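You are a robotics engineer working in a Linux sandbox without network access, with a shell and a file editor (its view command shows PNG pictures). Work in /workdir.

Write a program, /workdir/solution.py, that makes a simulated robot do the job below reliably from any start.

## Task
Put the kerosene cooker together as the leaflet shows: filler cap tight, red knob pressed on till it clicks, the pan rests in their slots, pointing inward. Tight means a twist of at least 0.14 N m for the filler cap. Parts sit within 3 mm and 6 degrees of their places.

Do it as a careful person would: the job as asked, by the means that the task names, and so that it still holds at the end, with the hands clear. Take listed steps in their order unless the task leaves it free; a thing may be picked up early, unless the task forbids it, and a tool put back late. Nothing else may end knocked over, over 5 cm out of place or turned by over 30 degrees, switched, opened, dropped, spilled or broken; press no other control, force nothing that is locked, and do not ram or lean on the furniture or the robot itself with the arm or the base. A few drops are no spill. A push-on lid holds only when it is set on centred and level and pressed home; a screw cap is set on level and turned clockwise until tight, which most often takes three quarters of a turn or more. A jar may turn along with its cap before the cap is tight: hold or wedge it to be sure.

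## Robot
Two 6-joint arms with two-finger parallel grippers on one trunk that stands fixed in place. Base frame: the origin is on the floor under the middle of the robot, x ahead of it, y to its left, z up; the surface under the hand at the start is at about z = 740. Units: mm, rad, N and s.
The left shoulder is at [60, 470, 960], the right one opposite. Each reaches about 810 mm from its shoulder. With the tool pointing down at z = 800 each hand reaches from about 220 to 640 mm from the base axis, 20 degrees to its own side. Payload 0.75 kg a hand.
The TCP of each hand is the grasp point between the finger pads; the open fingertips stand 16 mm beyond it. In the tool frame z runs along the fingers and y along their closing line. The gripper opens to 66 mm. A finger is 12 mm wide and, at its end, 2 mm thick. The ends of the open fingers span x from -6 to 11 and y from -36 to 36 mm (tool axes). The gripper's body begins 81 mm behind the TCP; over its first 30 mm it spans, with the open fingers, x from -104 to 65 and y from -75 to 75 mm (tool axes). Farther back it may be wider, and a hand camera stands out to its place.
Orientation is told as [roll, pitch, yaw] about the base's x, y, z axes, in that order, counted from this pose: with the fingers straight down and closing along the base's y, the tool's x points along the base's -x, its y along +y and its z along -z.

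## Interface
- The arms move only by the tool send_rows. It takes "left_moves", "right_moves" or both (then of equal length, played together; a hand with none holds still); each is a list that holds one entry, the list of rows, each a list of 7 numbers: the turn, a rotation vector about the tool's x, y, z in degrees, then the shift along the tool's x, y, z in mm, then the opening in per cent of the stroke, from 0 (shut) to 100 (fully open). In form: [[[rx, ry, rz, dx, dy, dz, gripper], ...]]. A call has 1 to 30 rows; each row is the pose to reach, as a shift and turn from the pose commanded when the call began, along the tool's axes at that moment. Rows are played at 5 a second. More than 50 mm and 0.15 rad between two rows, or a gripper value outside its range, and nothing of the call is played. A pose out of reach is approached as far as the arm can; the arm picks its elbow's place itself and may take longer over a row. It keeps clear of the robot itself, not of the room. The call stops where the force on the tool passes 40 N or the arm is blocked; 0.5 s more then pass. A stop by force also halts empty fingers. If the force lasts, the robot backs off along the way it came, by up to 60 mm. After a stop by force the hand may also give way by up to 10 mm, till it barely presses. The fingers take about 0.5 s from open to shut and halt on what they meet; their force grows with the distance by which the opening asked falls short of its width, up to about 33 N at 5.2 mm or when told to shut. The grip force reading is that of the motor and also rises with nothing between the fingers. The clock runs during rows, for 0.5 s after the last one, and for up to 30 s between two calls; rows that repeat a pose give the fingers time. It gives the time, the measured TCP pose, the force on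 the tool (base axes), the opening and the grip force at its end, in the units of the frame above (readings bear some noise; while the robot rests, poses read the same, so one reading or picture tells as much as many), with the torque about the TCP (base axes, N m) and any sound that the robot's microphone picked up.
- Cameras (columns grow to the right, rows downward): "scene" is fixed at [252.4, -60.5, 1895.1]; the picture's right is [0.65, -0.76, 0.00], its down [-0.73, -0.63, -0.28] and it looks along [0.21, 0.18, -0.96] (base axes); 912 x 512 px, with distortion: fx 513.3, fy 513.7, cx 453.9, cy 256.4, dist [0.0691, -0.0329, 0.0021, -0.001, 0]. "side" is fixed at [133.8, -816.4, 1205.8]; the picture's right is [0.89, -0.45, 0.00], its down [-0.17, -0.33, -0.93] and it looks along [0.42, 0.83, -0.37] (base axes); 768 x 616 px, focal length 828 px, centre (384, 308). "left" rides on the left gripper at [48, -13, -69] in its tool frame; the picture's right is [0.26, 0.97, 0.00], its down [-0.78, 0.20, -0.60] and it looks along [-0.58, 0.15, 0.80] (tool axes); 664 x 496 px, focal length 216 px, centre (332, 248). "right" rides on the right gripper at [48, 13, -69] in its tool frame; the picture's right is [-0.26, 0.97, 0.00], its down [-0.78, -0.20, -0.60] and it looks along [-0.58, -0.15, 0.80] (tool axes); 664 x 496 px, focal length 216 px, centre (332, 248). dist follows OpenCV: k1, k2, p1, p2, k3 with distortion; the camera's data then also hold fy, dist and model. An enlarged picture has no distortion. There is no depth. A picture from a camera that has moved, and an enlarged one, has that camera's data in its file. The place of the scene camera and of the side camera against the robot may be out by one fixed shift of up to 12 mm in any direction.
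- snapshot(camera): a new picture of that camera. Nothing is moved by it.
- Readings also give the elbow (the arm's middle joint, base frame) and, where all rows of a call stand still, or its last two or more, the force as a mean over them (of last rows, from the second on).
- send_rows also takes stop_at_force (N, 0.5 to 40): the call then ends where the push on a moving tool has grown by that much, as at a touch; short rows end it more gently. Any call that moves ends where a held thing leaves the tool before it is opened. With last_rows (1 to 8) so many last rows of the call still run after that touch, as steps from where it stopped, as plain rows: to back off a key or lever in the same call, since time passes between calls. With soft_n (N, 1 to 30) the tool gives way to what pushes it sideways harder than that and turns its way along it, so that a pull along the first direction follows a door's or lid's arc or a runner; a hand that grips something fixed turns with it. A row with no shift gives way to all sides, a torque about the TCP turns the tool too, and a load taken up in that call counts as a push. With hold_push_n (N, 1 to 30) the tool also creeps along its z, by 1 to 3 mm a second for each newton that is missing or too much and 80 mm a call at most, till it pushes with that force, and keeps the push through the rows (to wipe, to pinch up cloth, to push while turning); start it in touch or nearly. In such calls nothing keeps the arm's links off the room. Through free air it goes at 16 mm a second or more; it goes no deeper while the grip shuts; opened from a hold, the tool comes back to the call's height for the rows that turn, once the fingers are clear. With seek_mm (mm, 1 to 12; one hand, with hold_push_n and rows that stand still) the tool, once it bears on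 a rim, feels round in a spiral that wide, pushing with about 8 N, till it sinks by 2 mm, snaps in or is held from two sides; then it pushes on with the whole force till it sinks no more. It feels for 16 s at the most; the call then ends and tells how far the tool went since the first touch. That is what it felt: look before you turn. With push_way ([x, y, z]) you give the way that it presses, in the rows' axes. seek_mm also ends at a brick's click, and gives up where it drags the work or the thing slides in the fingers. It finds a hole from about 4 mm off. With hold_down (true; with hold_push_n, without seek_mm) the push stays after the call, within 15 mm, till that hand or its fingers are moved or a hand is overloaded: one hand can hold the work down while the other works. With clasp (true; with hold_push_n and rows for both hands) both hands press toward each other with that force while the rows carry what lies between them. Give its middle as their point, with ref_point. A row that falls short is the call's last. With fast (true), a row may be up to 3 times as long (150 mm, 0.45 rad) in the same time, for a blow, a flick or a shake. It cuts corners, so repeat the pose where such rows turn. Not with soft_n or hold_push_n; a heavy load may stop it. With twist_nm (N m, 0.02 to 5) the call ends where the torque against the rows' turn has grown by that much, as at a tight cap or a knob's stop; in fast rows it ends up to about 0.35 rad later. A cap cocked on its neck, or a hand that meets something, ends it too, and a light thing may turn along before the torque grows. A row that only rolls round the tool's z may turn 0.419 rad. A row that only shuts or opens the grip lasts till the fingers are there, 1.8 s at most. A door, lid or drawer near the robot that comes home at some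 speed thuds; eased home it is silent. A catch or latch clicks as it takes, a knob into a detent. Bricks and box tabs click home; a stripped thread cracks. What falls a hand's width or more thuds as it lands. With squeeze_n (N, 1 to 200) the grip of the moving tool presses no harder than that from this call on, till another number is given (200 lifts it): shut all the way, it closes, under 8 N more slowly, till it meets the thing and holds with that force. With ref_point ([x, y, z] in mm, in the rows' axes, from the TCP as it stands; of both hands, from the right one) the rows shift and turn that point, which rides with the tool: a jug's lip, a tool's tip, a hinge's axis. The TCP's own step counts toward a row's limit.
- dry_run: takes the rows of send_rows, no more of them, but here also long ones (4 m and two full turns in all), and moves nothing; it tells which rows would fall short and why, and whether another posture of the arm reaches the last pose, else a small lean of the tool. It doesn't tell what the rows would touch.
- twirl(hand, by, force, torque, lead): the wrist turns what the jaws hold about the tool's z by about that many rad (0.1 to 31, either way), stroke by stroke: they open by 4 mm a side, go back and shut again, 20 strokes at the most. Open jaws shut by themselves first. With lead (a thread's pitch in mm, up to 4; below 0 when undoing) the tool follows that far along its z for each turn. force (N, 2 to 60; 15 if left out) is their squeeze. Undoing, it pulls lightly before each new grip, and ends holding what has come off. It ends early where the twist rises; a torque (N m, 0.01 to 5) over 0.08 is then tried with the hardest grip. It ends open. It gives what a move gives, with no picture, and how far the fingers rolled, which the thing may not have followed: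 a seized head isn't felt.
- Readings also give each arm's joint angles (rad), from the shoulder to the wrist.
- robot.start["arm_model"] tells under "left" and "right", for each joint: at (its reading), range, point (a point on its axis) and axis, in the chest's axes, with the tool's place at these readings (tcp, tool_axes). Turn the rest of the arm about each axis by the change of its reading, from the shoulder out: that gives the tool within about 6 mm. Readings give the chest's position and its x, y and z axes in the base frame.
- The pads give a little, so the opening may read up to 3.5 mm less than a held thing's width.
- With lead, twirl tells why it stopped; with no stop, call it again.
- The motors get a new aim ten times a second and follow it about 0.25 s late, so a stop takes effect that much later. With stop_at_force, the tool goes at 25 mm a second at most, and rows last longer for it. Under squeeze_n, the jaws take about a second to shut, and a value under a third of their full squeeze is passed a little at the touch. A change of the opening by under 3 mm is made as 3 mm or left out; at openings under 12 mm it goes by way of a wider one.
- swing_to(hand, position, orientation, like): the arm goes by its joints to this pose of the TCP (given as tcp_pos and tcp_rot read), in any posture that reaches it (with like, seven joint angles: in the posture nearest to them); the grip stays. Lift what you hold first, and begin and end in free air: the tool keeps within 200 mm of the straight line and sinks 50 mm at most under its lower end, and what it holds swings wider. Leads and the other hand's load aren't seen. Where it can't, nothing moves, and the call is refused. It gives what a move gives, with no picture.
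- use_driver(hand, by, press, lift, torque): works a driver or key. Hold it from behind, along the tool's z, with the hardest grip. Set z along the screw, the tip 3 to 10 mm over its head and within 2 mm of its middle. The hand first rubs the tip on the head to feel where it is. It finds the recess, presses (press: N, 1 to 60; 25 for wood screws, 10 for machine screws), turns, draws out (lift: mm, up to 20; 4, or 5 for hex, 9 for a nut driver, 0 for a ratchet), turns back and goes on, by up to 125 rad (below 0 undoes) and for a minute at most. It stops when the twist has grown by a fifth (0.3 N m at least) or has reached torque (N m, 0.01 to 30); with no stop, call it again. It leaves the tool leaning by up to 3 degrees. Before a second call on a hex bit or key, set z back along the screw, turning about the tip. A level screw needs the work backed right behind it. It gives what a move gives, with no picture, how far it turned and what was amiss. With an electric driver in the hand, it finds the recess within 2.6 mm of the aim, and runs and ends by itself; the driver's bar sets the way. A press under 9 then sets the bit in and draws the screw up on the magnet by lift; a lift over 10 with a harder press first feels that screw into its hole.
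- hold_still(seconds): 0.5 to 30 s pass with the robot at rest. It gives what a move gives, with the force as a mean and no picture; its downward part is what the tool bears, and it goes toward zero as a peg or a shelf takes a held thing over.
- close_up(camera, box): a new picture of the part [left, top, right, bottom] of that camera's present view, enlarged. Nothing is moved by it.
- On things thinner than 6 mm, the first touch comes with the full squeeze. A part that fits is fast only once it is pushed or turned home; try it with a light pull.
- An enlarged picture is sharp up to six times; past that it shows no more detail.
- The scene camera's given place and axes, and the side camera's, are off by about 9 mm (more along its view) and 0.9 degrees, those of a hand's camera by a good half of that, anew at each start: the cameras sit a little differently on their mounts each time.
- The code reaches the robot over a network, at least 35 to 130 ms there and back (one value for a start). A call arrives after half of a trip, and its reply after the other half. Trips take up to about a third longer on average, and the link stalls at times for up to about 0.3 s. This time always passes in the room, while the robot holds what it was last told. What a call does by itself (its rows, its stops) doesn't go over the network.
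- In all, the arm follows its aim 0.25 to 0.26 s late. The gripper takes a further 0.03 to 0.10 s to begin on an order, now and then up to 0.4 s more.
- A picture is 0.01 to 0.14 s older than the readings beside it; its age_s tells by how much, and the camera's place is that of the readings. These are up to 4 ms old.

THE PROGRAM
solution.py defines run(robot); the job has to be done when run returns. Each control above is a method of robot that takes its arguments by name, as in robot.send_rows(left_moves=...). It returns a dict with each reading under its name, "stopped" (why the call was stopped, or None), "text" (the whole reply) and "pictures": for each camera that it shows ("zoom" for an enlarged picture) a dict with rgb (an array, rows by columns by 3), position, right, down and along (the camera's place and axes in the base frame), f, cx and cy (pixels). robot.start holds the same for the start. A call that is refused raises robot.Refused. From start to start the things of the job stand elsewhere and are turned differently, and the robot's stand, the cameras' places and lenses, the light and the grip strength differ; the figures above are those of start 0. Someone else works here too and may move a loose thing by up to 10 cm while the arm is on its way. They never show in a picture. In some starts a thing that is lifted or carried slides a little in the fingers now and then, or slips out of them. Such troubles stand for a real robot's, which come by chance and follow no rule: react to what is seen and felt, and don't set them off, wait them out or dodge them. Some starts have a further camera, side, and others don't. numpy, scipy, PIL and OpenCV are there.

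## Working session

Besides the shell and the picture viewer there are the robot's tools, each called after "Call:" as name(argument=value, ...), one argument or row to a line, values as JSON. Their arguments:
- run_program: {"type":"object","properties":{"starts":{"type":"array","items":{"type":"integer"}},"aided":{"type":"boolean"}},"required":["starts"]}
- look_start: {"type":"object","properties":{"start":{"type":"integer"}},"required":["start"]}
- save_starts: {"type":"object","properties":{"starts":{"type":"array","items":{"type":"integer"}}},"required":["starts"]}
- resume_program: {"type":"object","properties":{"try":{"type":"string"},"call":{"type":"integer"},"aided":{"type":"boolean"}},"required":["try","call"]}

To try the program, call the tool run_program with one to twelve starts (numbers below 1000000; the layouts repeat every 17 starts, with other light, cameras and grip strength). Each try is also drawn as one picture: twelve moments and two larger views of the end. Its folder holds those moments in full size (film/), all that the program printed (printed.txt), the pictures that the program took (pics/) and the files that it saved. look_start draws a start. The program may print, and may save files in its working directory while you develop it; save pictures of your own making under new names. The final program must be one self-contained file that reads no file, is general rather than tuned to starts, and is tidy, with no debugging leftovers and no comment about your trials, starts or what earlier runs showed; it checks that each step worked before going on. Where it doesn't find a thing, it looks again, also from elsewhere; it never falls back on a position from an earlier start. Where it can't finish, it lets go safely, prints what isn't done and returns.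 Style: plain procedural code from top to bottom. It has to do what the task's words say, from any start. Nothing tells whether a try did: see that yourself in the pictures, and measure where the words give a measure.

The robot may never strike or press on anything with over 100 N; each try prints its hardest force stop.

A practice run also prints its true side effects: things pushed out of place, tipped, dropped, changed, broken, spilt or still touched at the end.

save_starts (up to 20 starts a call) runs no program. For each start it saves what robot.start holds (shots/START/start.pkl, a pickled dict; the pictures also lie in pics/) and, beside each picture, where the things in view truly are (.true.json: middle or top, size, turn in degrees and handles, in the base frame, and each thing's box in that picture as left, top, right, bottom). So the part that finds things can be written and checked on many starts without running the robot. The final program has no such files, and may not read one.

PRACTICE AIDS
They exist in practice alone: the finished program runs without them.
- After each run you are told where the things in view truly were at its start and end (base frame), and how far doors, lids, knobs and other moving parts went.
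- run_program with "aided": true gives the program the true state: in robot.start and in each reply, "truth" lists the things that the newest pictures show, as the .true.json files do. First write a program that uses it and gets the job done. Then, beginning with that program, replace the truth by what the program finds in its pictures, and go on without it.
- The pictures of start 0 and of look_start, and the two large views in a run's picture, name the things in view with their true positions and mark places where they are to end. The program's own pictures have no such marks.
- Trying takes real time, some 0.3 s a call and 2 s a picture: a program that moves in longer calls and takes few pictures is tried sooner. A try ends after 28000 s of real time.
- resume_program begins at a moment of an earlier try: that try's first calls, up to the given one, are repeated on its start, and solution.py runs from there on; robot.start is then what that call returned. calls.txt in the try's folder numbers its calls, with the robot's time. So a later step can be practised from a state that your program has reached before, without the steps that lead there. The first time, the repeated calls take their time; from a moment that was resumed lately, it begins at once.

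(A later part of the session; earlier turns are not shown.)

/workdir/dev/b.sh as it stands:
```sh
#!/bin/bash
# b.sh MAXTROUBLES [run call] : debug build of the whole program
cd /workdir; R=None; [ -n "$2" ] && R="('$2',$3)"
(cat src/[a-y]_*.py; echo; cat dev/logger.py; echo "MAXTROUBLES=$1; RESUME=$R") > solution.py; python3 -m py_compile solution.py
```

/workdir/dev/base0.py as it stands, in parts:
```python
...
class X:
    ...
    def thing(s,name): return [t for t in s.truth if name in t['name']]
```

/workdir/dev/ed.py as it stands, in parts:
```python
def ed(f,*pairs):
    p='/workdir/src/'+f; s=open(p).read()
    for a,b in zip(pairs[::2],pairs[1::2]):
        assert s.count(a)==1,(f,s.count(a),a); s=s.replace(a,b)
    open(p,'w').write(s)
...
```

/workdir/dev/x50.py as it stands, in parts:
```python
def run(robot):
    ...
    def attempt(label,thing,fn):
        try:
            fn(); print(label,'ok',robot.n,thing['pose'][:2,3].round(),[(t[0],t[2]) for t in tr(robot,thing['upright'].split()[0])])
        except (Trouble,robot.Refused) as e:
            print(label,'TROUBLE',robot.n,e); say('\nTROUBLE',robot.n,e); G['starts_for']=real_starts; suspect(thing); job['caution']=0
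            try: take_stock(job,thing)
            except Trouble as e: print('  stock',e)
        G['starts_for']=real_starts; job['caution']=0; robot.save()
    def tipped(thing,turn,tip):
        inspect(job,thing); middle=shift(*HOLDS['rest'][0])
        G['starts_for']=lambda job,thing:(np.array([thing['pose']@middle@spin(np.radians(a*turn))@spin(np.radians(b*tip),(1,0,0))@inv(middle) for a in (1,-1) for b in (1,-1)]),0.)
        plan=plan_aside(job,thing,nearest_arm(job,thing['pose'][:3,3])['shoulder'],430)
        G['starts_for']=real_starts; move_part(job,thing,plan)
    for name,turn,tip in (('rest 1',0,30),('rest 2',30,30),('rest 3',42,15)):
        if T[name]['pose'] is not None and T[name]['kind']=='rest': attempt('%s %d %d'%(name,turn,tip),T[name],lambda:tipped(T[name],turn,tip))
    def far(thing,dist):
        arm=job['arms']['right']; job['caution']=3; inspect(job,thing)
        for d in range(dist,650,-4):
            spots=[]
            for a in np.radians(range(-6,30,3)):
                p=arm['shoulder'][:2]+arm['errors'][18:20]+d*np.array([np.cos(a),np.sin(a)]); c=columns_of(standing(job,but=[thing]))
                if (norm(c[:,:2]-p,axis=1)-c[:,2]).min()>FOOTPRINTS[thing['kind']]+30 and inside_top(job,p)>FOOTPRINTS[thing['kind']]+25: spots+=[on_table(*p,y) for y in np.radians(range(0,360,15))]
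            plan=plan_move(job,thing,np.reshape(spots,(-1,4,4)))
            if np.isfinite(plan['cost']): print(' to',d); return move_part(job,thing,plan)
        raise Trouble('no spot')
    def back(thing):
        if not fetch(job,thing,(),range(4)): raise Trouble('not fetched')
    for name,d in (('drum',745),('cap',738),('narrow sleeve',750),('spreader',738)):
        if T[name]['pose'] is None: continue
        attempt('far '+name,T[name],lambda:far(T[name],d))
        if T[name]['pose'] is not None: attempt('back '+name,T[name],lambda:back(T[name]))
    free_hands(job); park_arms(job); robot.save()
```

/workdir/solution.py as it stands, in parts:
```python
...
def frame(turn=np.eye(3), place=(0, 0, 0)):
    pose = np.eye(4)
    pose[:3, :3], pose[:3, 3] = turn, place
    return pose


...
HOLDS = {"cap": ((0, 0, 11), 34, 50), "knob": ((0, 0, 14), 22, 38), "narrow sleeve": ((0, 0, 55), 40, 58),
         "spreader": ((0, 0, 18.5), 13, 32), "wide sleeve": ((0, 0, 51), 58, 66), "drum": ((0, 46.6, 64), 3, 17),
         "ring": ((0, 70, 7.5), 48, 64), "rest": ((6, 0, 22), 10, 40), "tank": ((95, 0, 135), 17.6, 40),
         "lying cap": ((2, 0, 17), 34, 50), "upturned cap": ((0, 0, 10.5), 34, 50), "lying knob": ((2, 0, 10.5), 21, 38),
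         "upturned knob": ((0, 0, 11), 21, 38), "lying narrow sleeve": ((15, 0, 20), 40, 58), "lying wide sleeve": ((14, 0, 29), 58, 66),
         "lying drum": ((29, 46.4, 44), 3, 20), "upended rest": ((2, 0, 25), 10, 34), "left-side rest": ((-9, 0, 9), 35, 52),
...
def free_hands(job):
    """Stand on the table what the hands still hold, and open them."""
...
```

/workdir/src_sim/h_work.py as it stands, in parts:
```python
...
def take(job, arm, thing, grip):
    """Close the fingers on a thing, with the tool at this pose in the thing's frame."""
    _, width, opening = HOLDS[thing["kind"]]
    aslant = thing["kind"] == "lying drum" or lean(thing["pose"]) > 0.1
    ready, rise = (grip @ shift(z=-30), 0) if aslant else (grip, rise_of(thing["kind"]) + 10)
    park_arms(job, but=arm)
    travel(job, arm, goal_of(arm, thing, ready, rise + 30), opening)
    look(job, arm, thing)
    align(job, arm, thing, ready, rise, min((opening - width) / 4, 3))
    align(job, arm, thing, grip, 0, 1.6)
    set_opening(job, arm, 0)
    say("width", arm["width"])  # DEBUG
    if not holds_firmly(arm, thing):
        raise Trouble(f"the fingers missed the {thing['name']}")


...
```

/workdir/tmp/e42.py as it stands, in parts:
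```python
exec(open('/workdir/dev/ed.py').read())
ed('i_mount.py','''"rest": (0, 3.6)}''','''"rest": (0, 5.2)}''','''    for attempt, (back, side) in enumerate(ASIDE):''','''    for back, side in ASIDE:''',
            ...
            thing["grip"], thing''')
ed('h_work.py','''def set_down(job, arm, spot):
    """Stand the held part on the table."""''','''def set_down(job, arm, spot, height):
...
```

View /workdir/tmp/m.png

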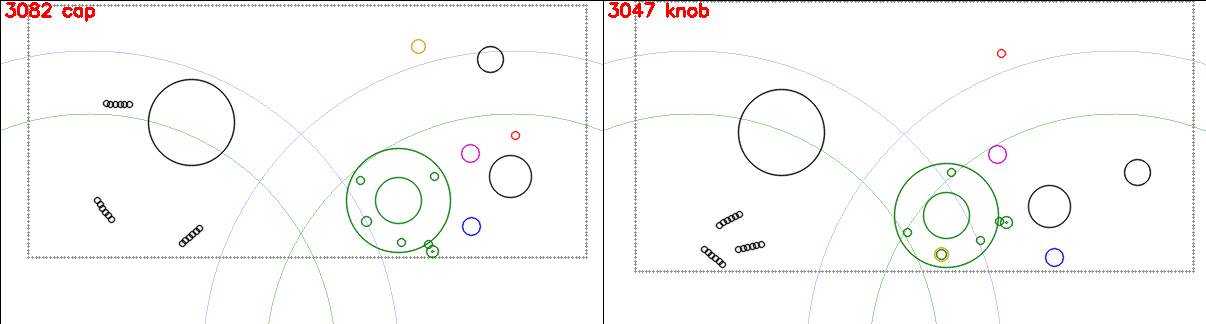

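```bash
cd /workdir && python3 - <<'EOF'
s=open('dev/x50.py').read()
a=s.index("    for name,turn,tip in"); b=s.index("    def far(")
s=s[:a]+s[b:]
a=s.index("    for name,d in"); b=s.index("    free_hands(job); park")
s=s[:a]+'''    real_grips=grips_for
    G['grips_for']=lambda kind:(lambda g:g[g[:,2,2]>-.8] if kind=='drum' else g)(real_grips(kind))
    for i in range(2):
        attempt('far drum',T['drum'],lambda:far(T['drum'],724))
        if T['drum']['pose'] is not None: attempt('back drum',T['drum'],lambda:back(T['drum']))
'''+s[b:]
open('dev/x51.py','w').write(s)
EOF
dev/b.sh 7; cat dev/x51.py >> solution.py; python3 -m py_compile solution.py; sleep 400; wc -l tmp/ps_?.txt;  grep -h -v " ok " tmp/ps_a.txt tmp/ps_b.txt | cut -c1-320
```

```text
   69 tmp/ps_a.txt
   83 tmp/ps_b.txt
  152 total
3082 FAIL cap 16 3s mv-knob mv-narr far drag far drag ! ! ~tank far drag far drag ! ! ! [ 415. -217.] -147
3047 FAIL knob 9 15s CAPr far drag mv-wide far drag ! ! ! [382. -93.] -97
```

Call:
run_program(
  starts=[173,174,179,182],
  aided=true,
)

```text
start 173: the program ran to its end; ended at 398 s after 317 calls; force stops 0; side effects: none; picture: runs/051_start173/film.png
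truly, at the start (base frame, mm): kerosene cooker tank middle [485.0, -58.0, 829.0], turned -79.0 degrees; narrow flame sleeve middle [354.0, -252.0, 777.0], turned -172.0 degrees; flame spreader middle [371.0, -374.0, 752.0], turned 170.0 degrees; wide flame sleeve middle [475.0, -436.0, 775.0], turned 162.0 degrees; heat drum middle [495.0, -310.0, 780.0], turned 77.0 degrees; cooker top ring middle [595.0, 270.0, 749.0], turned -91.0 degrees; pan rest middle [298.0, 170.0, 757.0], turned -120.0 degrees; pan rest middle [397.0, 246.0, 757.0], turned -91.0 degrees; pan rest middle [469.0, 213.0, 757.0], turned -91.0 degrees; filler cap middle [666.0, -364.0, 749.0], turned -85.0 degrees; wick lever knob middle [657.0, -172.0, 751.0], turned 86.0 degrees
truly, at the end (base frame, mm): kerosene cooker tank middle [485.0, -58.0, 829.0], turned -79.0 degrees; narrow flame sleeve middle [354.0, -252.0, 777.0], turned -172.0 degrees; flame spreader middle [371.0, -374.0, 752.0], turned 170.0 degrees; wide flame sleeve middle [475.0, -436.0, 775.0], turned 162.0 degrees; heat drum middle [597.0, -321.0, 780.0], turned 134.0 degrees; cooker top ring middle [595.0, 270.0, 749.0], turned -91.0 degrees; pan rest middle [298.0, 170.0, 757.0], turned -120.0 degrees; pan rest middle [397.0, 246.0, 757.0], turned -91.0 degrees; pan rest middle [469.0, 213.0, 757.0], turned -91.0 degrees; filler cap middle [666.0, -364.0, 749.0], turned -85.0 degrees; wick lever knob middle [657.0, -172.0, 751.0], turned 86.0 degrees
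 to 724
far drum TROUBLE 55 the right hand does not come to its place
back drum TROUBLE 104 the right hand does not come to its place
 to 724
far drum TROUBLE 153 the right arm stopped: right hand out of reach, approached as far as the arm can
back drum TROUBLE 242 the right hand does not come to its place

start 174: the program ran to its end; ended at 267 s after 200 calls; force stops 0; side effects: none; picture: runs/051_start174/film.png
truly, at the start (base frame, mm): kerosene cooker tank middle [472.0, 67.0, 829.0], turned -90.0 degrees; narrow flame sleeve middle [349.0, -278.0, 777.0], turned -19.0 degrees; flame spreader middle [454.0, -404.0, 752.0], turned 65.0 degrees; wide flame sleeve middle [391.0, -152.0, 775.0], turned 63.0 degrees; heat drum middle [591.0, -249.0, 780.0], turned -157.0 degrees; cooker top ring middle [557.0, 395.0, 749.0], turned 32.0 degrees; pan rest middle [381.0, 247.0, 757.0], turned 56.0 degrees; pan rest middle [301.0, 215.0, 757.0], turned -117.0 degrees; pan rest middle [376.0, 443.0, 757.0], turned 61.0 degrees; filler cap middle [627.0, -384.0, 749.0], turned 103.0 degrees; wick lever knob middle [295.0, -126.0, 751.0], turned 177.0 degrees
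truly, at the end (base frame, mm): kerosene cooker tank middle [472.0, 67.0, 829.0], turned -90.0 degrees; narrow flame sleeve middle [349.0, -278.0, 777.0], turned -19.0 degrees; flame spreader middle [454.0, -404.0, 752.0], turned 65.0 degrees; wide flame sleeve middle [391.0, -152.0, 775.0], turned 63.0 degrees; heat drum middle [719.0, -295.0, 780.0], turned 164.0 degrees; cooker top ring middle [557.0, 395.0, 749.0], turned 32.0 degrees; pan rest middle [381.0, 247.0, 757.0], turned 56.0 degrees; pan rest middle [301.0, 215.0, 757.0], turned -117.0 degrees; pan rest middle [376.0, 443.0, 757.0], turned 61.0 degrees; filler cap middle [627.0, -384.0, 749.0], turned 103.0 degrees; wick lever knob middle [295.0, -126.0, 751.0], turned 177.0 degrees
 to 724
far drum ok 62 [ 722. -205.] [([742.0, -191.0, 780.0], 0)]
back drum ok 111 [ 479. -523.] [([502.0, -514.0, 780.0], 0)]
 to 724
far drum TROUBLE 129 the right hand cannot reach its place
back drum TROUBLE 188 the drum is not where it was

start 179: the program ran to its end; ended at 257 s after 146 calls; force stops 0; side effects: none; picture: runs/051_start179/film.png
truly, at the start (base frame, mm): kerosene cooker tank middle [498.0, 18.0, 829.0], turned 180.0 degrees; narrow flame sleeve middle [451.0, -384.0, 777.0], turned 65.0 degrees; flame spreader middle [283.0, -325.0, 752.0], turned 25.0 degrees; wide flame sleeve middle [552.0, -369.0, 775.0], turned -12.0 degrees; heat drum middle [441.0, -233.0, 780.0], turned -52.0 degrees; cooker top ring middle [487.0, 333.0, 749.0], turned -120.0 degrees; pan rest middle [281.0, 302.0, 757.0], turned -23.0 degrees; pan rest middle [318.0, -92.0, 757.0], turned -82.0 degrees; pan rest middle [283.0, 183.0, 757.0], turned 155.0 degrees; filler cap middle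 [341.0, -232.0, 749.0], turned -176.0 degrees; wick lever knob middle [374.0, -365.0, 751.0], turned -138.0 degrees
truly, at the end (base frame, mm): kerosene cooker tank middle [498.0, 18.0, 829.0], turned 180.0 degrees; narrow flame sleeve middle [451.0, -384.0, 777.0], turned 65.0 degrees; flame spreader middle [283.0, -325.0, 752.0], turned 25.0 degrees; wide flame sleeve middle [552.0, -369.0, 775.0], turned -12.0 degrees; heat drum middle [465.0, -537.0, 780.0], turned 43.0 degrees; cooker top ring middle [487.0, 333.0, 749.0], turned -120.0 degrees; pan rest middle [281.0, 302.0, 757.0], turned -23.0 degrees; pan rest middle [318.0, -92.0, 757.0], turned -82.0 degrees; pan rest middle [283.0, 183.0, 757.0], turned 155.0 degrees; filler cap middle [341.0, -232.0, 749.0], turned -176.0 degrees; wick lever knob middle [374.0, -365.0, 751.0], turned -138.0 degrees
 to 724
far drum ok 61 [ 782. -532.] [([766.0, -552.0, 780.0], 0)]
back drum TROUBLE 74 the drum is not where it was
 to 724
far drum TROUBLE 93 the drum is not where it was
back drum ok 144 [ 481. -521.] [([465.0, -537.0, 780.0], 0)]

start 182: the program ran to its end; ended at 230 s after 180 calls; force stops 0; side effects: none; picture: runs/051_start182/film.png
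truly, at the start (base frame, mm): kerosene cooker tank middle [477.0, 12.0, 829.0], turned -99.0 degrees; narrow flame sleeve middle [386.0, -427.0, 777.0], turned 152.0 degrees; flame spreader middle [333.0, -342.0, 752.0], turned 50.0 degrees; wide flame sleeve middle [392.0, -255.0, 775.0], turned 118.0 degrees; heat drum middle [589.0, -283.0, 780.0], turned -60.0 degrees; cooker top ring middle [584.0, 312.0, 749.0], turned -85.0 degrees; pan rest middle [342.0, 219.0, 757.0], turned 76.0 degrees; pan rest middle [310.0, -11.0, 757.0], turned 105.0 degrees; pan rest middle [406.0, 420.0, 757.0], turned 104.0 degrees; filler cap middle [476.0, -319.0, 749.0], turned 70.0 degrees; wick lever knob middle [651.0, -392.0, 751.0], turned 156.0 degrees
truly, at the end (base frame, mm): kerosene cooker tank middle [477.0, 12.0, 829.0], turned -99.0 degrees; narrow flame sleeve middle [386.0, -427.0, 777.0], turned 152.0 degrees; flame spreader middle [333.0, -342.0, 752.0], turned 50.0 degrees; wide flame sleeve middle [392.0, -255.0, 775.0], turned 118.0 degrees; heat drum middle [711.0, -287.0, 780.0], turned -1.0 degrees; cooker top ring middle [584.0, 312.0, 749.0], turned -85.0 degrees; pan rest middle [342.0, 219.0, 757.0], turned 76.0 degrees; pan rest middle [310.0, -11.0, 757.0], turned 105.0 degrees; pan rest middle [406.0, 420.0, 757.0], turned 104.0 degrees; filler cap middle [476.0, -319.0, 749.0], turned 70.0 degrees; wick lever knob middle [651.0, -392.0, 751.0], turned 156.0 degrees
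 to 724
far drum ok 61 [ 754. -268.] [([764.0, -287.0, 780.0], 0)]
back drum TROUBLE 89 the right hand does not come to its place
 to 724
far drum ok 139 [ 751. -262.] [([758.0, -279.0, 780.0], 0)]
back drum TROUBLE 170 the right hand does not come to its place
```

```bash
cd /workdir && python3 - <<'EOF'
exec(open('/workdir/dev/ed.py').read())
ed('h_work.py','''    """Close the fingers on a thing, with the tool at this pose in the thing's frame."""
    _, width, opening = HOLDS[thing["kind"]]
''','''    """Close the fingers on a thing, with the tool at this pose in the thing's frame; aslant on the drum's wall they need more room."""
    _, width, opening = HOLDS[thing["kind"]]
    opening += 17 * (thing["kind"] == "drum" and thing["seat"] is None and grip[2, 2] > -0.8)
''')
EOF
dev/b.sh 7; cat dev/x51.py >> solution.py; python3 -m py_compile solution.py; wc -l tmp/ps_?.txt;  grep -h -v " ok " tmp/ps_a.txt tmp/ps_b.txt | cut -c1-320
```

```text
   98 tmp/ps_a.txt
  111 tmp/ps_b.txt
  209 total
3082 FAIL cap 16 3s mv-knob mv-narr far drag far drag ! ! ~tank far drag far drag ! ! ! [ 415. -217.] -147
3047 FAIL knob 9 15s CAPr far drag mv-wide far drag ! ! ! [382. -93.] -97
```

Call:
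run_program(
  starts=[173,174,179,182],
  aided=true,
)

```text
start 173: the program ran to its end; ended at 427 s after 318 calls; force stops 0; side effects: none; picture: runs/052_start173/film.png
truly, at the start (base frame, mm): kerosene cooker tank middle [485.0, -58.0, 829.0], turned -79.0 degrees; narrow flame sleeve middle [354.0, -252.0, 777.0], turned -172.0 degrees; flame spreader middle [371.0, -374.0, 752.0], turned 170.0 degrees; wide flame sleeve middle [475.0, -436.0, 775.0], turned 162.0 degrees; heat drum middle [495.0, -310.0, 780.0], turned 77.0 degrees; cooker top ring middle [595.0, 270.0, 749.0], turned -91.0 degrees; pan rest middle [298.0, 170.0, 757.0], turned -120.0 degrees; pan rest middle [397.0, 246.0, 757.0], turned -91.0 degrees; pan rest middle [469.0, 213.0, 757.0], turned -91.0 degrees; filler cap middle [666.0, -364.0, 749.0], turned -85.0 degrees; wick lever knob middle [657.0, -172.0, 751.0], turned 86.0 degrees
truly, at the end (base frame, mm): kerosene cooker tank middle [485.0, -58.0, 829.0], turned -79.0 degrees; narrow flame sleeve middle [354.0, -252.0, 777.0], turned -172.0 degrees; flame spreader middle [371.0, -374.0, 752.0], turned 170.0 degrees; wide flame sleeve middle [475.0, -436.0, 775.0], turned 162.0 degrees; heat drum middle [430.0, -532.0, 780.0], turned 52.0 degrees; cooker top ring middle [595.0, 270.0, 749.0], turned -91.0 degrees; pan rest middle [298.0, 170.0, 757.0], turned -120.0 degrees; pan rest middle [397.0, 246.0, 757.0], turned -91.0 degrees; pan rest middle [469.0, 213.0, 757.0], turned -91.0 degrees; filler cap middle [666.0, -364.0, 749.0], turned -85.0 degrees; wick lever knob middle [657.0, -172.0, 751.0], turned 86.0 degrees
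 to 724
far drum TROUBLE 50 the right hand cannot reach its place
back drum ok 216 [ 481. -280.] [([468.0, -290.0, 780.0], 0)]
 to 724
far drum TROUBLE 232 the right hand cannot reach its place
back drum ok 316 [ 440. -522.] [([430.0, -532.0, 780.0], 0)]

start 174: the program ran to its end; ended at 290 s after 222 calls; force stops 0; side effects: none; picture: runs/052_start174/film.png
truly, at the start (base frame, mm): kerosene cooker tank middle [472.0, 67.0, 829.0], turned -90.0 degrees; narrow flame sleeve middle [349.0, -278.0, 777.0], turned -19.0 degrees; flame spreader middle [454.0, -404.0, 752.0], turned 65.0 degrees; wide flame sleeve middle [391.0, -152.0, 775.0], turned 63.0 degrees; heat drum middle [591.0, -249.0, 780.0], turned -157.0 degrees; cooker top ring middle [557.0, 395.0, 749.0], turned 32.0 degrees; pan rest middle [381.0, 247.0, 757.0], turned 56.0 degrees; pan rest middle [301.0, 215.0, 757.0], turned -117.0 degrees; pan rest middle [376.0, 443.0, 757.0], turned 61.0 degrees; filler cap middle [627.0, -384.0, 749.0], turned 103.0 degrees; wick lever knob middle [295.0, -126.0, 751.0], turned 177.0 degrees
truly, at the end (base frame, mm): kerosene cooker tank middle [472.0, 67.0, 829.0], turned -90.0 degrees; narrow flame sleeve middle [349.0, -278.0, 777.0], turned -19.0 degrees; flame spreader middle [454.0, -404.0, 752.0], turned 65.0 degrees; wide flame sleeve middle [391.0, -152.0, 775.0], turned 63.0 degrees; heat drum middle [502.0, -515.0, 780.0], turned -157.0 degrees; cooker top ring middle [557.0, 395.0, 749.0], turned 32.0 degrees; pan rest middle [381.0, 247.0, 757.0], turned 56.0 degrees; pan rest middle [301.0, 215.0, 757.0], turned -117.0 degrees; pan rest middle [376.0, 443.0, 757.0], turned 61.0 degrees; filler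 cap middle [627.0, -384.0, 749.0], turned 103.0 degrees; wick lever knob middle [295.0, -126.0, 751.0], turned 177.0 degrees
 to 724
far drum ok 73 [ 722. -206.] [([738.0, -193.0, 780.0], 0)]
back drum ok 110 [ 482. -522.] [([505.0, -515.0, 780.0], 0)]
 to 724
far drum TROUBLE 132 the right arm stopped: right hand out of reach, approached as far as the arm can
back drum ok 220 [ 480. -522.] [([502.0, -515.0, 780.0], 0)]

start 179: the program ran to its end; ended at 351 s after 244 calls; force stops 0; side effects: none; picture: runs/052_start179/film.png
truly, at the start (base frame, mm): kerosene cooker tank middle [498.0, 18.0, 829.0], turned 180.0 degrees; narrow flame sleeve middle [451.0, -384.0, 777.0], turned 65.0 degrees; flame spreader middle [283.0, -325.0, 752.0], turned 25.0 degrees; wide flame sleeve middle [552.0, -369.0, 775.0], turned -12.0 degrees; heat drum middle [441.0, -233.0, 780.0], turned -52.0 degrees; cooker top ring middle [487.0, 333.0, 749.0], turned -120.0 degrees; pan rest middle [281.0, 302.0, 757.0], turned -23.0 degrees; pan rest middle [318.0, -92.0, 757.0], turned -82.0 degrees; pan rest middle [283.0, 183.0, 757.0], turned 155.0 degrees; filler cap middle [341.0, -232.0, 749.0], turned -176.0 degrees; wick lever knob middle [374.0, -365.0, 751.0], turned -138.0 degrees
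truly, at the end (base frame, mm): kerosene cooker tank middle [498.0, 18.0, 829.0], turned 180.0 degrees; narrow flame sleeve middle [451.0, -384.0, 777.0], turned 65.0 degrees; flame spreader middle [283.0, -325.0, 752.0], turned 25.0 degrees; wide flame sleeve middle [552.0, -369.0, 775.0], turned -12.0 degrees; heat drum middle [463.0, -535.0, 780.0], turned 173.0 degrees; cooker top ring middle [487.0, 333.0, 749.0], turned -120.0 degrees; pan rest middle [281.0, 302.0, 757.0], turned -23.0 degrees; pan rest middle [318.0, -92.0, 757.0], turned -82.0 degrees; pan rest middle [283.0, 183.0, 757.0], turned 155.0 degrees; filler cap middle [341.0, -232.0, 749.0], turned -176.0 degrees; wick lever knob middle [374.0, -365.0, 751.0], turned -138.0 degrees
 to 724
far drum TROUBLE 45 the right hand cannot reach its place
back drum ok 129 [ 479. -522.] [([464.0, -534.0, 780.0], 0)]
 to 724
far drum TROUBLE 151 the right hand cannot reach its place
back drum ok 242 [ 479. -523.] [([463.0, -535.0, 780.0], 0)]

start 182: the program ran to its end; ended at 271 s after 207 calls; force stops 0; side effects: none; picture: runs/052_start182/film.png
truly, at the start (base frame, mm): kerosene cooker tank middle [477.0, 12.0, 829.0], turned -99.0 degrees; narrow flame sleeve middle [386.0, -427.0, 777.0], turned 152.0 degrees; flame spreader middle [333.0, -342.0, 752.0], turned 50.0 degrees; wide flame sleeve middle [392.0, -255.0, 775.0], turned 118.0 degrees; heat drum middle [589.0, -283.0, 780.0], turned -60.0 degrees; cooker top ring middle [584.0, 312.0, 749.0], turned -85.0 degrees; pan rest middle [342.0, 219.0, 757.0], turned 76.0 degrees; pan rest middle [310.0, -11.0, 757.0], turned 105.0 degrees; pan rest middle [406.0, 420.0, 757.0], turned 104.0 degrees; filler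 cap middle [476.0, -319.0, 749.0], turned 70.0 degrees; wick lever knob middle [651.0, -392.0, 751.0], turned 156.0 degrees
truly, at the end (base frame, mm): kerosene cooker tank middle [477.0, 12.0, 829.0], turned -99.0 degrees; narrow flame sleeve middle [386.0, -427.0, 777.0], turned 152.0 degrees; flame spreader middle [333.0, -342.0, 752.0], turned 50.0 degrees; wide flame sleeve middle [392.0, -255.0, 775.0], turned 118.0 degrees; heat drum middle [482.0, -529.0, 780.0], turned 43.0 degrees; cooker top ring middle [584.0, 312.0, 749.0], turned -85.0 degrees; pan rest middle [342.0, 219.0, 757.0], turned 76.0 degrees; pan rest middle [310.0, -11.0, 757.0], turned 105.0 degrees; pan rest middle [406.0, 420.0, 757.0], turned 104.0 degrees; filler cap middle [476.0, -319.0, 749.0], turned 70.0 degrees; wick lever knob middle [651.0, -392.0, 751.0], turned 156.0 degrees
 to 724
far drum TROUBLE 41 the right hand cannot reach its place
back drum ok 133 [ 479. -521.] [([482.0, -528.0, 780.0], 0)]
 to 724
far drum ok 174 [ 737. -191.] [([749.0, -205.0, 780.0], 0)]
back drum ok 205 [ 479. -524.] [([482.0, -529.0, 780.0], 0)]
```

```bash
cd /workdir; wc -l tmp/ps_?.txt;  grep -h -v " ok " tmp/ps_a.txt tmp/ps_b.txt | cut -c1-320; pkill -f plansim; cp tmp/ps_a.txt tmp/syn_a.txt; cp tmp/ps_b.txt tmp/syn_b.txt; rm -rf src_sim; cp -r src src_sim; export SRC=/workdir/src_sim/
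(timeout 560 python3 dev/plansim.py "range(0,176,2)" > tmp/ps_a.txt 2>&1 & timeout 560 python3 dev/plansim.py "range(1,176,2)" > tmp/ps_b.txt 2>&1; wait); wc -l tmp/ps_?.txt;  grep -h -v " ok " tmp/ps_a.txt tmp/ps_b.txt | cut -c1-320; sort -k3,3n tmp/ps_a.txt tmp/ps_b.txt | tail -5 | cut -c1-330; cat tmp/ps_?.txt | awk '{s+=$3} END {print s/NR}'; grep -c far tmp/ps_?.txt
```

```text
  111 tmp/ps_a.txt
  138 tmp/ps_b.txt
  249 total
3082 FAIL cap 16 3s mv-knob mv-narr far drag far drag ! ! ~tank far drag far drag ! ! ! [ 415. -217.] -147
3047 FAIL knob 9 15s CAPr far drag mv-wide far drag ! ! ! [382. -93.] -97
   39 tmp/ps_a.txt
   41 tmp/ps_b.txt
   80 total
73 ok 21 26s mv-cap mv-rest drag drag CAPr KNOBr NARRr SPREr ~wide WIDEr ~drum DRUMr drag toll drag mv-rest drag RINGl RESTl RESTl RESTl [389.  41.] -71
31 ok 22 36s ~cap mv-narr mv-wide drag drag mv-cap mv-knob mv-wide drag CAPr KNOBr NARRr SPREr WIDEr DRUMr drag drag RINGl RESTl RESTl mv-rest RESTl [404.  83.] 122
34 ok 25 39s mv-cap drag mv-spre mv-wide drag drag CAPr KNOBr NARRr SPREr WIDEr DRUMr drag drag toll mv-rest drag drag drag mv-rest drag RINGl RESTl RESTl RESTl [392.  60.] 16
13 ok 26 68s mv-cap drag drag ~tank drag CAPr ~knob KNOBr NARRr SPREr WIDEr DRUMr drag drag toll mv-rest drag drag drag drag mv-rest drag RINGl RESTl RESTl RESTl [401.  12.] -37
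70 ok 26 62s drag mv-cap CAPl ~knob drag drag drag toll mv-knob mv-narr mv-wide drag mv-narr drag KNOBr NARRr SPREr WIDEr DRUMr drag drag RINGl RESTl RESTl mv-rest RESTl [392.  67.] 129
16.3125
tmp/ps_a.txt:1
tmp/ps_b.txt:2
```

```bash
cd /workdir
dev/b.sh 7; tail -1 solution.py
```

```text
MAXTROUBLES=7; RESUME=None
```

Call:
run_program(
  starts=[218,165,166,167,168,169,170,172,175,176,177,181],
  aided=true,
)

```text
start 218: the program ran to its end; ended at 911 s after 711 calls; force stops 0; side effects: none; picture: runs/053_start218/film.png
truly, at the start (base frame, mm): kerosene cooker tank middle [422.0, -26.0, 829.0], turned -180.0 degrees; narrow flame sleeve middle [273.0, -341.0, 777.0], turned 112.0 degrees; flame spreader middle [471.0, -209.0, 752.0], turned -64.0 degrees; wide flame sleeve middle [387.0, -489.0, 775.0], turned -79.0 degrees; heat drum middle [524.0, -352.0, 780.0], turned 70.0 degrees; cooker top ring middle [490.0, 227.0, 749.0], turned 92.0 degrees; pan rest middle [306.0, 378.0, 757.0], turned 77.0 degrees; pan rest middle [255.0, 205.0, 757.0], turned 8.0 degrees; pan rest middle [337.0, 241.0, 757.0], turned -128.0 degrees; filler cap middle [373.0, -349.0, 749.0], turned -168.0 degrees; wick lever knob middle [672.0, -135.0, 751.0], turned -112.0 degrees; cooker leaflet middle [767.0, 274.0, 873.0], turned -92.0 degrees
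truly, at the end (base frame, mm): kerosene cooker tank middle [358.0, 7.0, 828.0], turned -120.0 degrees; narrow flame sleeve middle [366.0, 20.0, 856.0], turned 173.0 degrees; flame spreader middle [366.0, 20.0, 899.0], turned -138.0 degrees; wide flame sleeve middle [367.0, 20.0, 854.0], turned -50.0 degrees; heat drum middle [366.0, 20.0, 859.0], turned 69.0 degrees; cooker top ring middle [366.0, 20.0, 914.0], turned 120.0 degrees; pan rest middle [316.0, 49.0, 926.0], turned 150.0 degrees; pan rest middle [417.0, 50.0, 926.0], turned 30.0 degrees; pan rest middle [366.0, -39.0, 926.0], turned -89.0 degrees; filler cap middle [290.0, 65.0, 821.0], turned -151.0 degrees; wick lever knob middle [297.0, -96.0, 813.0], turned -9.0 degrees

start 165: the program ran to its end; ended at 1075 s after 859 calls; force stops 0; side effects: none; picture: runs/053_start165/film.png
truly, at the start (base frame, mm): kerosene cooker tank middle [477.0, 12.0, 829.0], turned -99.0 degrees; narrow flame sleeve middle [386.0, -427.0, 777.0], turned 152.0 degrees; flame spreader middle [333.0, -342.0, 752.0], turned 50.0 degrees; wide flame sleeve middle [392.0, -255.0, 775.0], turned 118.0 degrees; heat drum middle [589.0, -283.0, 780.0], turned -60.0 degrees; cooker top ring middle [584.0, 312.0, 749.0], turned -85.0 degrees; pan rest middle [342.0, 219.0, 757.0], turned 76.0 degrees; pan rest middle [310.0, -11.0, 757.0], turned 105.0 degrees; pan rest middle [406.0, 420.0, 757.0], turned 104.0 degrees; filler cap middle [476.0, -319.0, 749.0], turned 70.0 degrees; wick lever knob middle [651.0, -392.0, 751.0], turned 156.0 degrees
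truly, at the end (base frame, mm): kerosene cooker tank middle [371.0, 26.0, 828.0], turned -90.0 degrees; narrow flame sleeve middle [371.0, 40.0, 856.0], turned -149.0 degrees; flame spreader middle [371.0, 40.0, 899.0], turned -176.0 degrees; wide flame sleeve middle [371.0, 40.0, 854.0], turned 147.0 degrees; heat drum middle [371.0, 40.0, 859.0], turned -106.0 degrees; cooker top ring middle [372.0, 39.0, 914.0], turned -90.0 degrees; pan rest middle [314.0, 39.0, 926.0], turned 179.0 degrees; pan rest middle [402.0, -12.0, 926.0], turned -61.0 degrees; pan rest middle [400.0, 90.0, 926.0], turned 60.0 degrees; filler cap middle [283.0, 41.0, 821.0], turned 114.0 degrees; wick lever knob middle [370.0, -94.0, 813.0], turned 6.0 degrees
Setback with the cap: the tank is not where it was.
Setback with the rest 1: the rest 1 slides in the fingers.
Setback with the rest 2: the rest 2 slides in the fingers.

start 166: the program ran to its end; ended at 1309 s after 1044 calls; force stops 0; side effects: none; picture: runs/053_start166/film.png
truly, at the start (base frame, mm): kerosene cooker tank middle [420.0, 163.0, 829.0], turned 79.0 degrees; narrow flame sleeve middle [368.0, -84.0, 777.0], turned -107.0 degrees; flame spreader middle [657.0, -241.0, 752.0], turned 122.0 degrees; wide flame sleeve middle [451.0, -77.0, 775.0], turned 102.0 degrees; heat drum middle [590.0, -115.0, 780.0], turned -35.0 degrees; cooker top ring middle [560.0, 487.0, 749.0], turned 88.0 degrees; pan rest middle [634.0, 147.0, 757.0], turned 88.0 degrees; pan rest middle [606.0, 343.0, 757.0], turned -127.0 degrees; pan rest middle [312.0, 421.0, 757.0], turned -166.0 degrees; filler cap middle [345.0, -198.0, 749.0], turned 136.0 degrees; wick lever knob middle [417.0, -162.0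, 751.0], turned -47.0 degrees
truly, at the end (base frame, mm): kerosene cooker tank middle [367.0, 56.0, 828.0], turned -13.0 degrees; narrow flame sleeve middle [353.0, 58.0, 856.0], turned 166.0 degrees; flame spreader middle [352.0, 57.0, 899.0], turned 49.0 degrees; wide flame sleeve middle [352.0, 58.0, 854.0], turned -31.0 degrees; heat drum middle [352.0, 58.0, 859.0], turned 35.0 degrees; cooker top ring middle [352.0, 57.0, 914.0], turned -12.0 degrees; pan rest middle [309.0, 97.0, 926.0], turned 138.0 degrees; pan rest middle [408.0, 75.0, 926.0], turned 19.0 degrees; pan rest middle [341.0, 0.0, 926.0], turned -102.0 degrees; filler cap middle [334.0, -27.0, 821.0], turned 18.0 degrees; wick lever knob middle [484.0, 29.0, 813.0], turned 74.0 degrees; red rice dough middle [485.0, -975.0, 769.0], turned -90.0 degrees
Setback with the cap: the tank is not where it was.
Setback with the knob: the knob does not go down.

start 167: the program ran to its end; ended at 830 s after 707 calls; force stops 0; side effects: none; picture: runs/053_start167/film.png
truly, at the start (base frame, mm): kerosene cooker tank middle [422.0, -26.0, 829.0], turned -180.0 degrees; narrow flame sleeve middle [273.0, -341.0, 777.0], turned 112.0 degrees; flame spreader middle [471.0, -209.0, 752.0], turned -64.0 degrees; wide flame sleeve middle [387.0, -489.0, 775.0], turned -79.0 degrees; heat drum middle [524.0, -352.0, 780.0], turned 70.0 degrees; cooker top ring middle [490.0, 227.0, 749.0], turned 92.0 degrees; pan rest middle [306.0, 378.0, 757.0], turned 77.0 degrees; pan rest middle [255.0, 205.0, 757.0], turned 8.0 degrees; pan rest middle [337.0, 241.0, 757.0], turned -128.0 degrees; filler cap middle [373.0, -349.0, 749.0], turned -168.0 degrees; wick lever knob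 middle [672.0, -135.0, 751.0], turned -112.0 degrees; cooker leaflet middle [767.0, 274.0, 873.0], turned -92.0 degrees
truly, at the end (base frame, mm): kerosene cooker tank middle [328.0, 18.0, 828.0], turned -128.0 degrees; narrow flame sleeve middle [338.0, 29.0, 856.0], turned 135.0 degrees; flame spreader middle [338.0, 30.0, 899.0], turned -159.0 degrees; wide flame sleeve middle [338.0, 29.0, 854.0], turned -11.0 degrees; heat drum middle [338.0, 28.0, 859.0], turned 63.0 degrees; cooker top ring middle [339.0, 29.0, 914.0], turned 113.0 degrees; pan rest middle [292.0, 66.0, 926.0], turned 142.0 degrees; pan rest middle [331.0, -29.0, 926.0], turned -97.0 degrees; pan rest middle [393.0, 52.0, 926.0], turned 23.0 degrees; filler cap middle [267.0, 83.0, 821.0], turned -158.0 degrees; wick lever knob middle [255.0, -78.0, 813.0], turned -14.0 degrees

start 168: the program ran to its end; ended at 1435 s after 1082 calls; force stops 0; side effects: none; picture: runs/053_start168/film.png
truly, at the start (base frame, mm): kerosene cooker tank middle [423.0, -32.0, 829.0], turned -88.0 degrees; narrow flame sleeve middle [410.0, -480.0, 777.0], turned -166.0 degrees; flame spreader middle [281.0, -307.0, 752.0], turned -54.0 degrees; wide flame sleeve middle [599.0, -83.0, 775.0], turned -5.0 degrees; heat drum middle [497.0, -309.0, 780.0], turned -62.0 degrees; cooker top ring middle [541.0, 239.0, 749.0], turned -105.0 degrees; pan rest middle [379.0, 190.0, 757.0], turned -148.0 degrees; pan rest middle [261.0, 96.0, 757.0], turned 114.0 degrees; pan rest middle [311.0, 346.0, 757.0], turned 15.0 degrees; filler cap middle [366.0, -289.0, 749.0], turned -179.0 degrees; wick lever knob middle [577.0, -159.0, 751.0], turned -5.0 degrees
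truly, at the end (base frame, mm): kerosene cooker tank middle [360.0, 46.0, 828.0], turned -39.0 degrees; narrow flame sleeve middle [349.0, 55.0, 856.0], turned -85.0 degrees; flame spreader middle [350.0, 56.0, 899.0], turned -109.0 degrees; wide flame sleeve middle [350.0, 55.0, 854.0], turned 28.0 degrees; heat drum middle [349.0, 55.0, 859.0], turned 2.0 degrees; cooker top ring middle [349.0, 55.0, 914.0], turned -160.0 degrees; pan rest middle [312.0, 10.0, 926.0], turned -130.0 degrees; pan rest middle [407.0, 44.0, 926.0], turned -10.0 degrees; pan rest middle [330.0, 109.0, 926.0], turned 110.0 degrees; filler cap middle [293.0, -13.0, 821.0], turned -51.0 degrees; wick lever knob middle [453.0, -30.0, 813.0], turned 77.0 degrees
Setback with the ring: the rest 3 is not where it was.
Setback with the rest 2: the rest 2 does not go down.
Setback with the rest 3: the left hand meets something on its way down.

start 169: the program ran to its end; ended at 1262 s after 1054 calls; force stops 0; side effects: none; picture: runs/053_start169/film.png
truly, at the start (base frame, mm): kerosene cooker tank middle [579.0, -34.0, 829.0], turned 7.0 degrees; narrow flame sleeve middle [622.0, -263.0, 777.0], turned -111.0 degrees; flame spreader middle [504.0, -255.0, 752.0], turned -142.0 degrees; wide flame sleeve middle [403.0, -254.0, 775.0], turned -74.0 degrees; heat drum middle [585.0, -467.0, 780.0], turned 106.0 degrees; cooker top ring middle [541.0, 220.0, 749.0], turned -89.0 degrees; pan rest middle [372.0, 81.0, 757.0], turned 40.0 degrees; pan rest middle [539.0, 386.0, 757.0], turned 178.0 degrees; pan rest middle [394.0, 175.0, 757.0], turned 9.0 degrees; filler cap middle [383.0, -76.0, 749.0], turned 54.0 degrees; wick lever knob middle [379.0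, -403.0, 751.0], turned -107.0 degrees
truly, at the end (base frame, mm): kerosene cooker tank middle [412.0, 115.0, 828.0], turned -23.0 degrees; narrow flame sleeve middle [398.0, 120.0, 856.0], turned -134.0 degrees; flame spreader middle [397.0, 120.0, 899.0], turned -150.0 degrees; wide flame sleeve middle [398.0, 120.0, 854.0], turned -89.0 degrees; heat drum middle [398.0, 120.0, 859.0], turned 94.0 degrees; cooker top ring middle [398.0, 122.0, 914.0], turned -143.0 degrees; pan rest middle [374.0, 67.0, 926.0], turned -113.0 degrees; pan rest middle [362.0, 167.0, 926.0], turned 128.0 degrees; pan rest middle [455.0, 129.0, 926.0], turned 7.0 degrees; filler cap middle [364.0, 40.0, 821.0], turned 2.0 degrees; wick lever knob middle [523.0, 68.0, 813.0], turned 124.0 degrees
Setback with the ring: the tank is not where it was.
Setback with the ring: the left arm stopped: stopped in row 4 (left hand): the held thing left the tool; the commanded pose is now the measured one.
Setback with the rest 1: the rest 1 slides in the fingers.

start 170: the program ran to its end; ended at 1088 s after 952 calls; force stops 0; side effects: none; picture: runs/053_start170/film.png
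truly, at the start (base frame, mm): kerosene cooker tank middle [543.0, 134.0, 829.0], turned -13.0 degrees; narrow flame sleeve middle [411.0, -340.0, 777.0], turned -26.0 degrees; flame spreader middle [727.0, -225.0, 752.0], turned -47.0 degrees; wide flame sleeve middle [490.0, -57.0, 775.0], turned -86.0 degrees; heat drum middle [643.0, -96.0, 780.0], turned -105.0 degrees; cooker top ring middle [567.0, 431.0, 749.0], turned 104.0 degrees; pan rest middle [377.0, 454.0, 757.0], turned 131.0 degrees; pan rest middle [330.0, 83.0, 757.0], turned -164.0 degrees; pan rest middle [308.0, 182.0, 757.0], turned -25.0 degrees; filler cap middle [596.0, -240.0, 749.0], turned -21.0 degrees; wick lever knob middle [386.0, -156.0, 751.0], turned -19.0 degrees
truly, at the end (base frame, mm): kerosene cooker tank middle [377.0, 73.0, 828.0], turned -24.0 degrees; narrow flame sleeve middle [364.0, 79.0, 856.0], turned -125.0 degrees; flame spreader middle [363.0, 78.0, 899.0], turned 154.0 degrees; wide flame sleeve middle [364.0, 79.0, 854.0], turned -170.0 degrees; heat drum middle [363.0, 78.0, 859.0], turned -56.0 degrees; cooker top ring middle [363.0, 78.0, 914.0], turned 97.0 degrees; pan rest middle [328.0, 125.0, 926.0], turned 127.0 degrees; pan rest middle [340.0, 23.0, 926.0], turned -113.0 degrees; pan rest middle [422.0, 85.0, 926.0], turned 7.0 degrees; filler cap middle [328.0, -1.0, 821.0], turned -70.0 degrees; wick lever knob middle [487.0, 23.0, 813.0], turned 122.0 degrees

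start 172: the program ran to its end; ended at 986 s after 846 calls; force stops 0; side effects: none; picture: runs/053_start172/film.png
truly, at the start (base frame, mm): kerosene cooker tank middle [589.0, -80.0, 829.0], turned -99.0 degrees; narrow flame sleeve middle [358.0, -175.0, 777.0], turned -80.0 degrees; flame spreader middle [534.0, -314.0, 752.0], turned -152.0 degrees; wide flame sleeve middle [589.0, -397.0, 775.0], turned -160.0 degrees; heat drum middle [658.0, -515.0, 780.0], turned -156.0 degrees; cooker top ring middle [588.0, 298.0, 749.0], turned 88.0 degrees; pan rest middle [456.0, 108.0, 757.0], turned 138.0 degrees; pan rest middle [376.0, 206.0, 757.0], turned 101.0 degrees; pan rest middle [435.0, 282.0, 757.0], turned 99.0 degrees; filler cap middle [360.0, -277.0, 749.0], turned 148.0 degrees; wick lever knob middle [645.0, -298.0, 751.0], turned 44.0 degrees
truly, at the end (base frame, mm): kerosene cooker tank middle [395.0, 64.0, 828.0], turned -125.0 degrees; narrow flame sleeve middle [404.0, 75.0, 856.0], turned -116.0 degrees; flame spreader middle [403.0, 74.0, 899.0], turned -172.0 degrees; wide flame sleeve middle [404.0, 74.0, 854.0], turned -103.0 degrees; heat drum middle [404.0, 75.0, 859.0], turned -118.0 degrees; cooker top ring middle [403.0, 75.0, 914.0], turned -4.0 degrees; pan rest middle [457.0, 100.0, 926.0], turned 25.0 degrees; pan rest middle [355.0, 109.0, 926.0], turned 146.0 degrees; pan rest middle [399.0, 17.0, 926.0], turned -94.0 degrees; filler cap middle [332.0, 126.0, 821.0], turned 113.0 degrees; wick lever knob middle [326.0, -35.0, 813.0], turned 54.0 degrees
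Setback with the rest 1: the left arm stopped: stopped in row 4 (left hand): the held thing left the tool; the commanded pose is now the measured one.

start 175: the program ran to its end; ended at 869 s after 755 calls; force stops 0; side effects: none; picture: runs/053_start175/film.png
truly, at the start (base frame, mm): kerosene cooker tank middle [546.0, 23.0, 829.0], turned -85.0 degrees; narrow flame sleeve middle [389.0, -278.0, 777.0], turned -77.0 degrees; flame spreader middle [581.0, -359.0, 752.0], turned -12.0 degrees; wide flame sleeve middle [326.0, 4.0, 775.0], turned 166.0 degrees; heat drum middle [628.0, -191.0, 780.0], turned 3.0 degrees; cooker top ring middle [508.0, 410.0, 749.0], turned -113.0 degrees; pan rest middle [588.0, 229.0, 757.0], turned 153.0 degrees; pan rest middle [318.0, 175.0, 757.0], turned 118.0 degrees; pan rest middle [344.0, 380.0, 757.0], turned -52.0 degrees; filler cap middle [370.0, -195.0, 749.0], turned -148.0 degrees; wick lever knob middle [564.0, -298.0, 751.0], turned 23.0 degrees
truly, at the end (base frame, mm): kerosene cooker tank middle [382.0, 62.0, 828.0], turned -91.0 degrees; narrow flame sleeve middle [382.0, 76.0, 856.0], turned -76.0 degrees; flame spreader middle [382.0, 75.0, 899.0], turned 0.0 degrees; wide flame sleeve middle [382.0, 76.0, 854.0], turned -147.0 degrees; heat drum middle [382.0, 76.0, 859.0], turned -29.0 degrees; cooker top ring middle [382.0, 77.0, 914.0], turned -91.0 degrees; pan rest middle [411.0, 25.0, 926.0], turned -61.0 degrees; pan rest middle [323.0, 77.0, 926.0], turned 179.0 degrees; pan rest middle [412.0, 127.0, 926.0], turned 60.0 degrees; filler cap middle [294.0, 79.0, 821.0], turned -135.0 degrees

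start 176: the program ran to its end; ended at 1113 s after 945 calls; force stops 0; side effects: none; picture: runs/053_start176/film.png
truly, at the start (base frame, mm): kerosene cooker tank middle [421.0, -82.0, 829.0], turned 88.0 degrees; narrow flame sleeve middle [709.0, -133.0, 777.0], turned 76.0 degrees; flame spreader middle [624.0, -251.0, 752.0], turned 89.0 degrees; wide flame sleeve middle [566.0, -498.0, 775.0], turned 82.0 degrees; heat drum middle [505.0, -327.0, 780.0], turned 5.0 degrees; cooker top ring middle [534.0, 265.0, 749.0], turned -39.0 degrees; pan rest middle [315.0, 196.0, 757.0], turned 71.0 degrees; pan rest middle [382.0, 93.0, 757.0], turned 147.0 degrees; pan rest middle [354.0, 416.0, 757.0], turned 13.0 degrees; filler cap middle [339.0, -321.0, 749.0], turned -173.0 degrees; wick lever knob middle [613.0, -330.0, 751.0], turned 39.0 degrees
truly, at the end (base frame, mm): kerosene cooker tank middle [361.0, 59.0, 828.0], turned -9.0 degrees; narrow flame sleeve middle [346.0, 61.0, 856.0], turned 112.0 degrees; flame spreader middle [346.0, 60.0, 899.0], turned -161.0 degrees; wide flame sleeve middle [346.0, 61.0, 854.0], turned 87.0 degrees; heat drum middle [346.0, 61.0, 859.0], turned -35.0 degrees; cooker top ring middle [346.0, 61.0, 914.0], turned -129.0 degrees; pan rest middle [336.0, 2.0, 926.0], turned -99.0 degrees; pan rest middle [401.0, 82.0, 926.0], turned 22.0 degrees; pan rest middle [300.0, 98.0, 926.0], turned 141.0 degrees; filler cap middle [332.0, -26.0, 821.0], turned 70.0 degrees; wick lever knob middle [480.0, 40.0, 813.0], turned -60.0 degrees
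Setback with the cap: the right arm stopped: stopped in row 4 (right hand): the held thing left the tool; the commanded pose is now the measured one.
Setback with the knob: the knob does not go down.

start 177: the program ran to its end; ended at 984 s after 814 calls; force stops 0; side effects: none; picture: runs/053_start177/film.png
truly, at the start (base frame, mm): kerosene cooker tank middle [486.0, -67.0, 829.0], turned -89.0 degrees; narrow flame sleeve middle [759.0, -264.0, 777.0], turned -142.0 degrees; flame spreader middle [648.0, -388.0, 752.0], turned 80.0 degrees; wide flame sleeve middle [420.0, -257.0, 775.0], turned -107.0 degrees; heat drum middle [497.0, -454.0, 780.0], turned -26.0 degrees; cooker top ring middle [569.0, 235.0, 749.0], turned -22.0 degrees; pan rest middle [419.0, 157.0, 757.0], turned -94.0 degrees; pan rest middle [339.0, 132.0, 757.0], turned -46.0 degrees; pan rest middle [362.0, 371.0, 757.0], turned 140.0 degrees; filler cap middle [515.0, -241.0, 749.0], turned -10.0 degrees; wick lever knob middle [295.0, -202.0, 751.0], turned -179.0 degrees
truly, at the end (base frame, mm): kerosene cooker tank middle [375.0, 42.0, 828.0], turned -101.0 degrees; narrow flame sleeve middle [378.0, 55.0, 856.0], turned -168.0 degrees; flame spreader middle [378.0, 55.0, 899.0], turned 114.0 degrees; wide flame sleeve middle [378.0, 55.0, 854.0], turned -103.0 degrees; heat drum middle [378.0, 55.0, 859.0], turned -83.0 degrees; cooker top ring middle [377.0, 56.0, 914.0], turned 19.0 degrees; pan rest middle [396.0, 0.0, 926.0], turned -71.0 degrees; pan rest middle [417.0, 100.0, 926.0], turned 49.0 degrees; pan rest middle [319.0, 68.0, 926.0], turned 169.0 degrees; filler cap middle [291.0, 73.0, 821.0], turned 100.0 degrees; wick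 lever knob middle [351.0, -77.0, 813.0], turned -160.0 degrees
Setback with the rest 3: the ring is not where it was.

start 181: the program ran to its end; ended at 958 s after 743 calls; force stops 0; side effects: none; picture: runs/053_start181/film.png
truly, at the start (base frame, mm): kerosene cooker tank middle [437.0, -16.0, 829.0], turned -90.0 degrees; narrow flame sleeve middle [555.0, -491.0, 777.0], turned -27.0 degrees; flame spreader middle [361.0, -246.0, 752.0], turned 126.0 degrees; wide flame sleeve middle [452.0, -308.0, 775.0], turned -176.0 degrees; heat drum middle [669.0, -270.0, 780.0], turned 174.0 degrees; cooker top ring middle [565.0, 311.0, 749.0], turned 70.0 degrees; pan rest middle [404.0, 273.0, 757.0], turned -57.0 degrees; pan rest middle [617.0, -16.0, 757.0], turned 50.0 degrees; pan rest middle [319.0, 250.0, 757.0], turned 15.0 degrees; filler cap middle [579.0, -338.0, 749.0], turned -170.0 degrees; wick lever knob middle [522.0, -274.0, 751.0], turned -99.0 degrees
truly, at the end (base frame, mm): kerosene cooker tank middle [349.0, 15.0, 828.0], turned -107.0 degrees; narrow flame sleeve middle [354.0, 28.0, 856.0], turned -79.0 degrees; flame spreader middle [353.0, 28.0, 899.0], turned 126.0 degrees; wide flame sleeve middle [353.0, 27.0, 854.0], turned -176.0 degrees; heat drum middle [353.0, 27.0, 859.0], turned 144.0 degrees; cooker top ring middle [353.0, 28.0, 914.0], turned 14.0 degrees; pan rest middle [394.0, 68.0, 926.0], turned 45.0 degrees; pan rest middle [367.0, -28.0, 926.0], turned -76.0 degrees; pan rest middle [296.0, 43.0, 926.0], turned 164.0 degrees; filler cap middle [269.0, 54.0, 821.0], turned -110.0 degrees; wick lever knob middle [315.0, -101.0, 813.0], turned 1.0 degrees
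Setback with the knob: the knob is not where it was.
Setback with the narrow sleeve: the narrow sleeve slides in the fingers.
```

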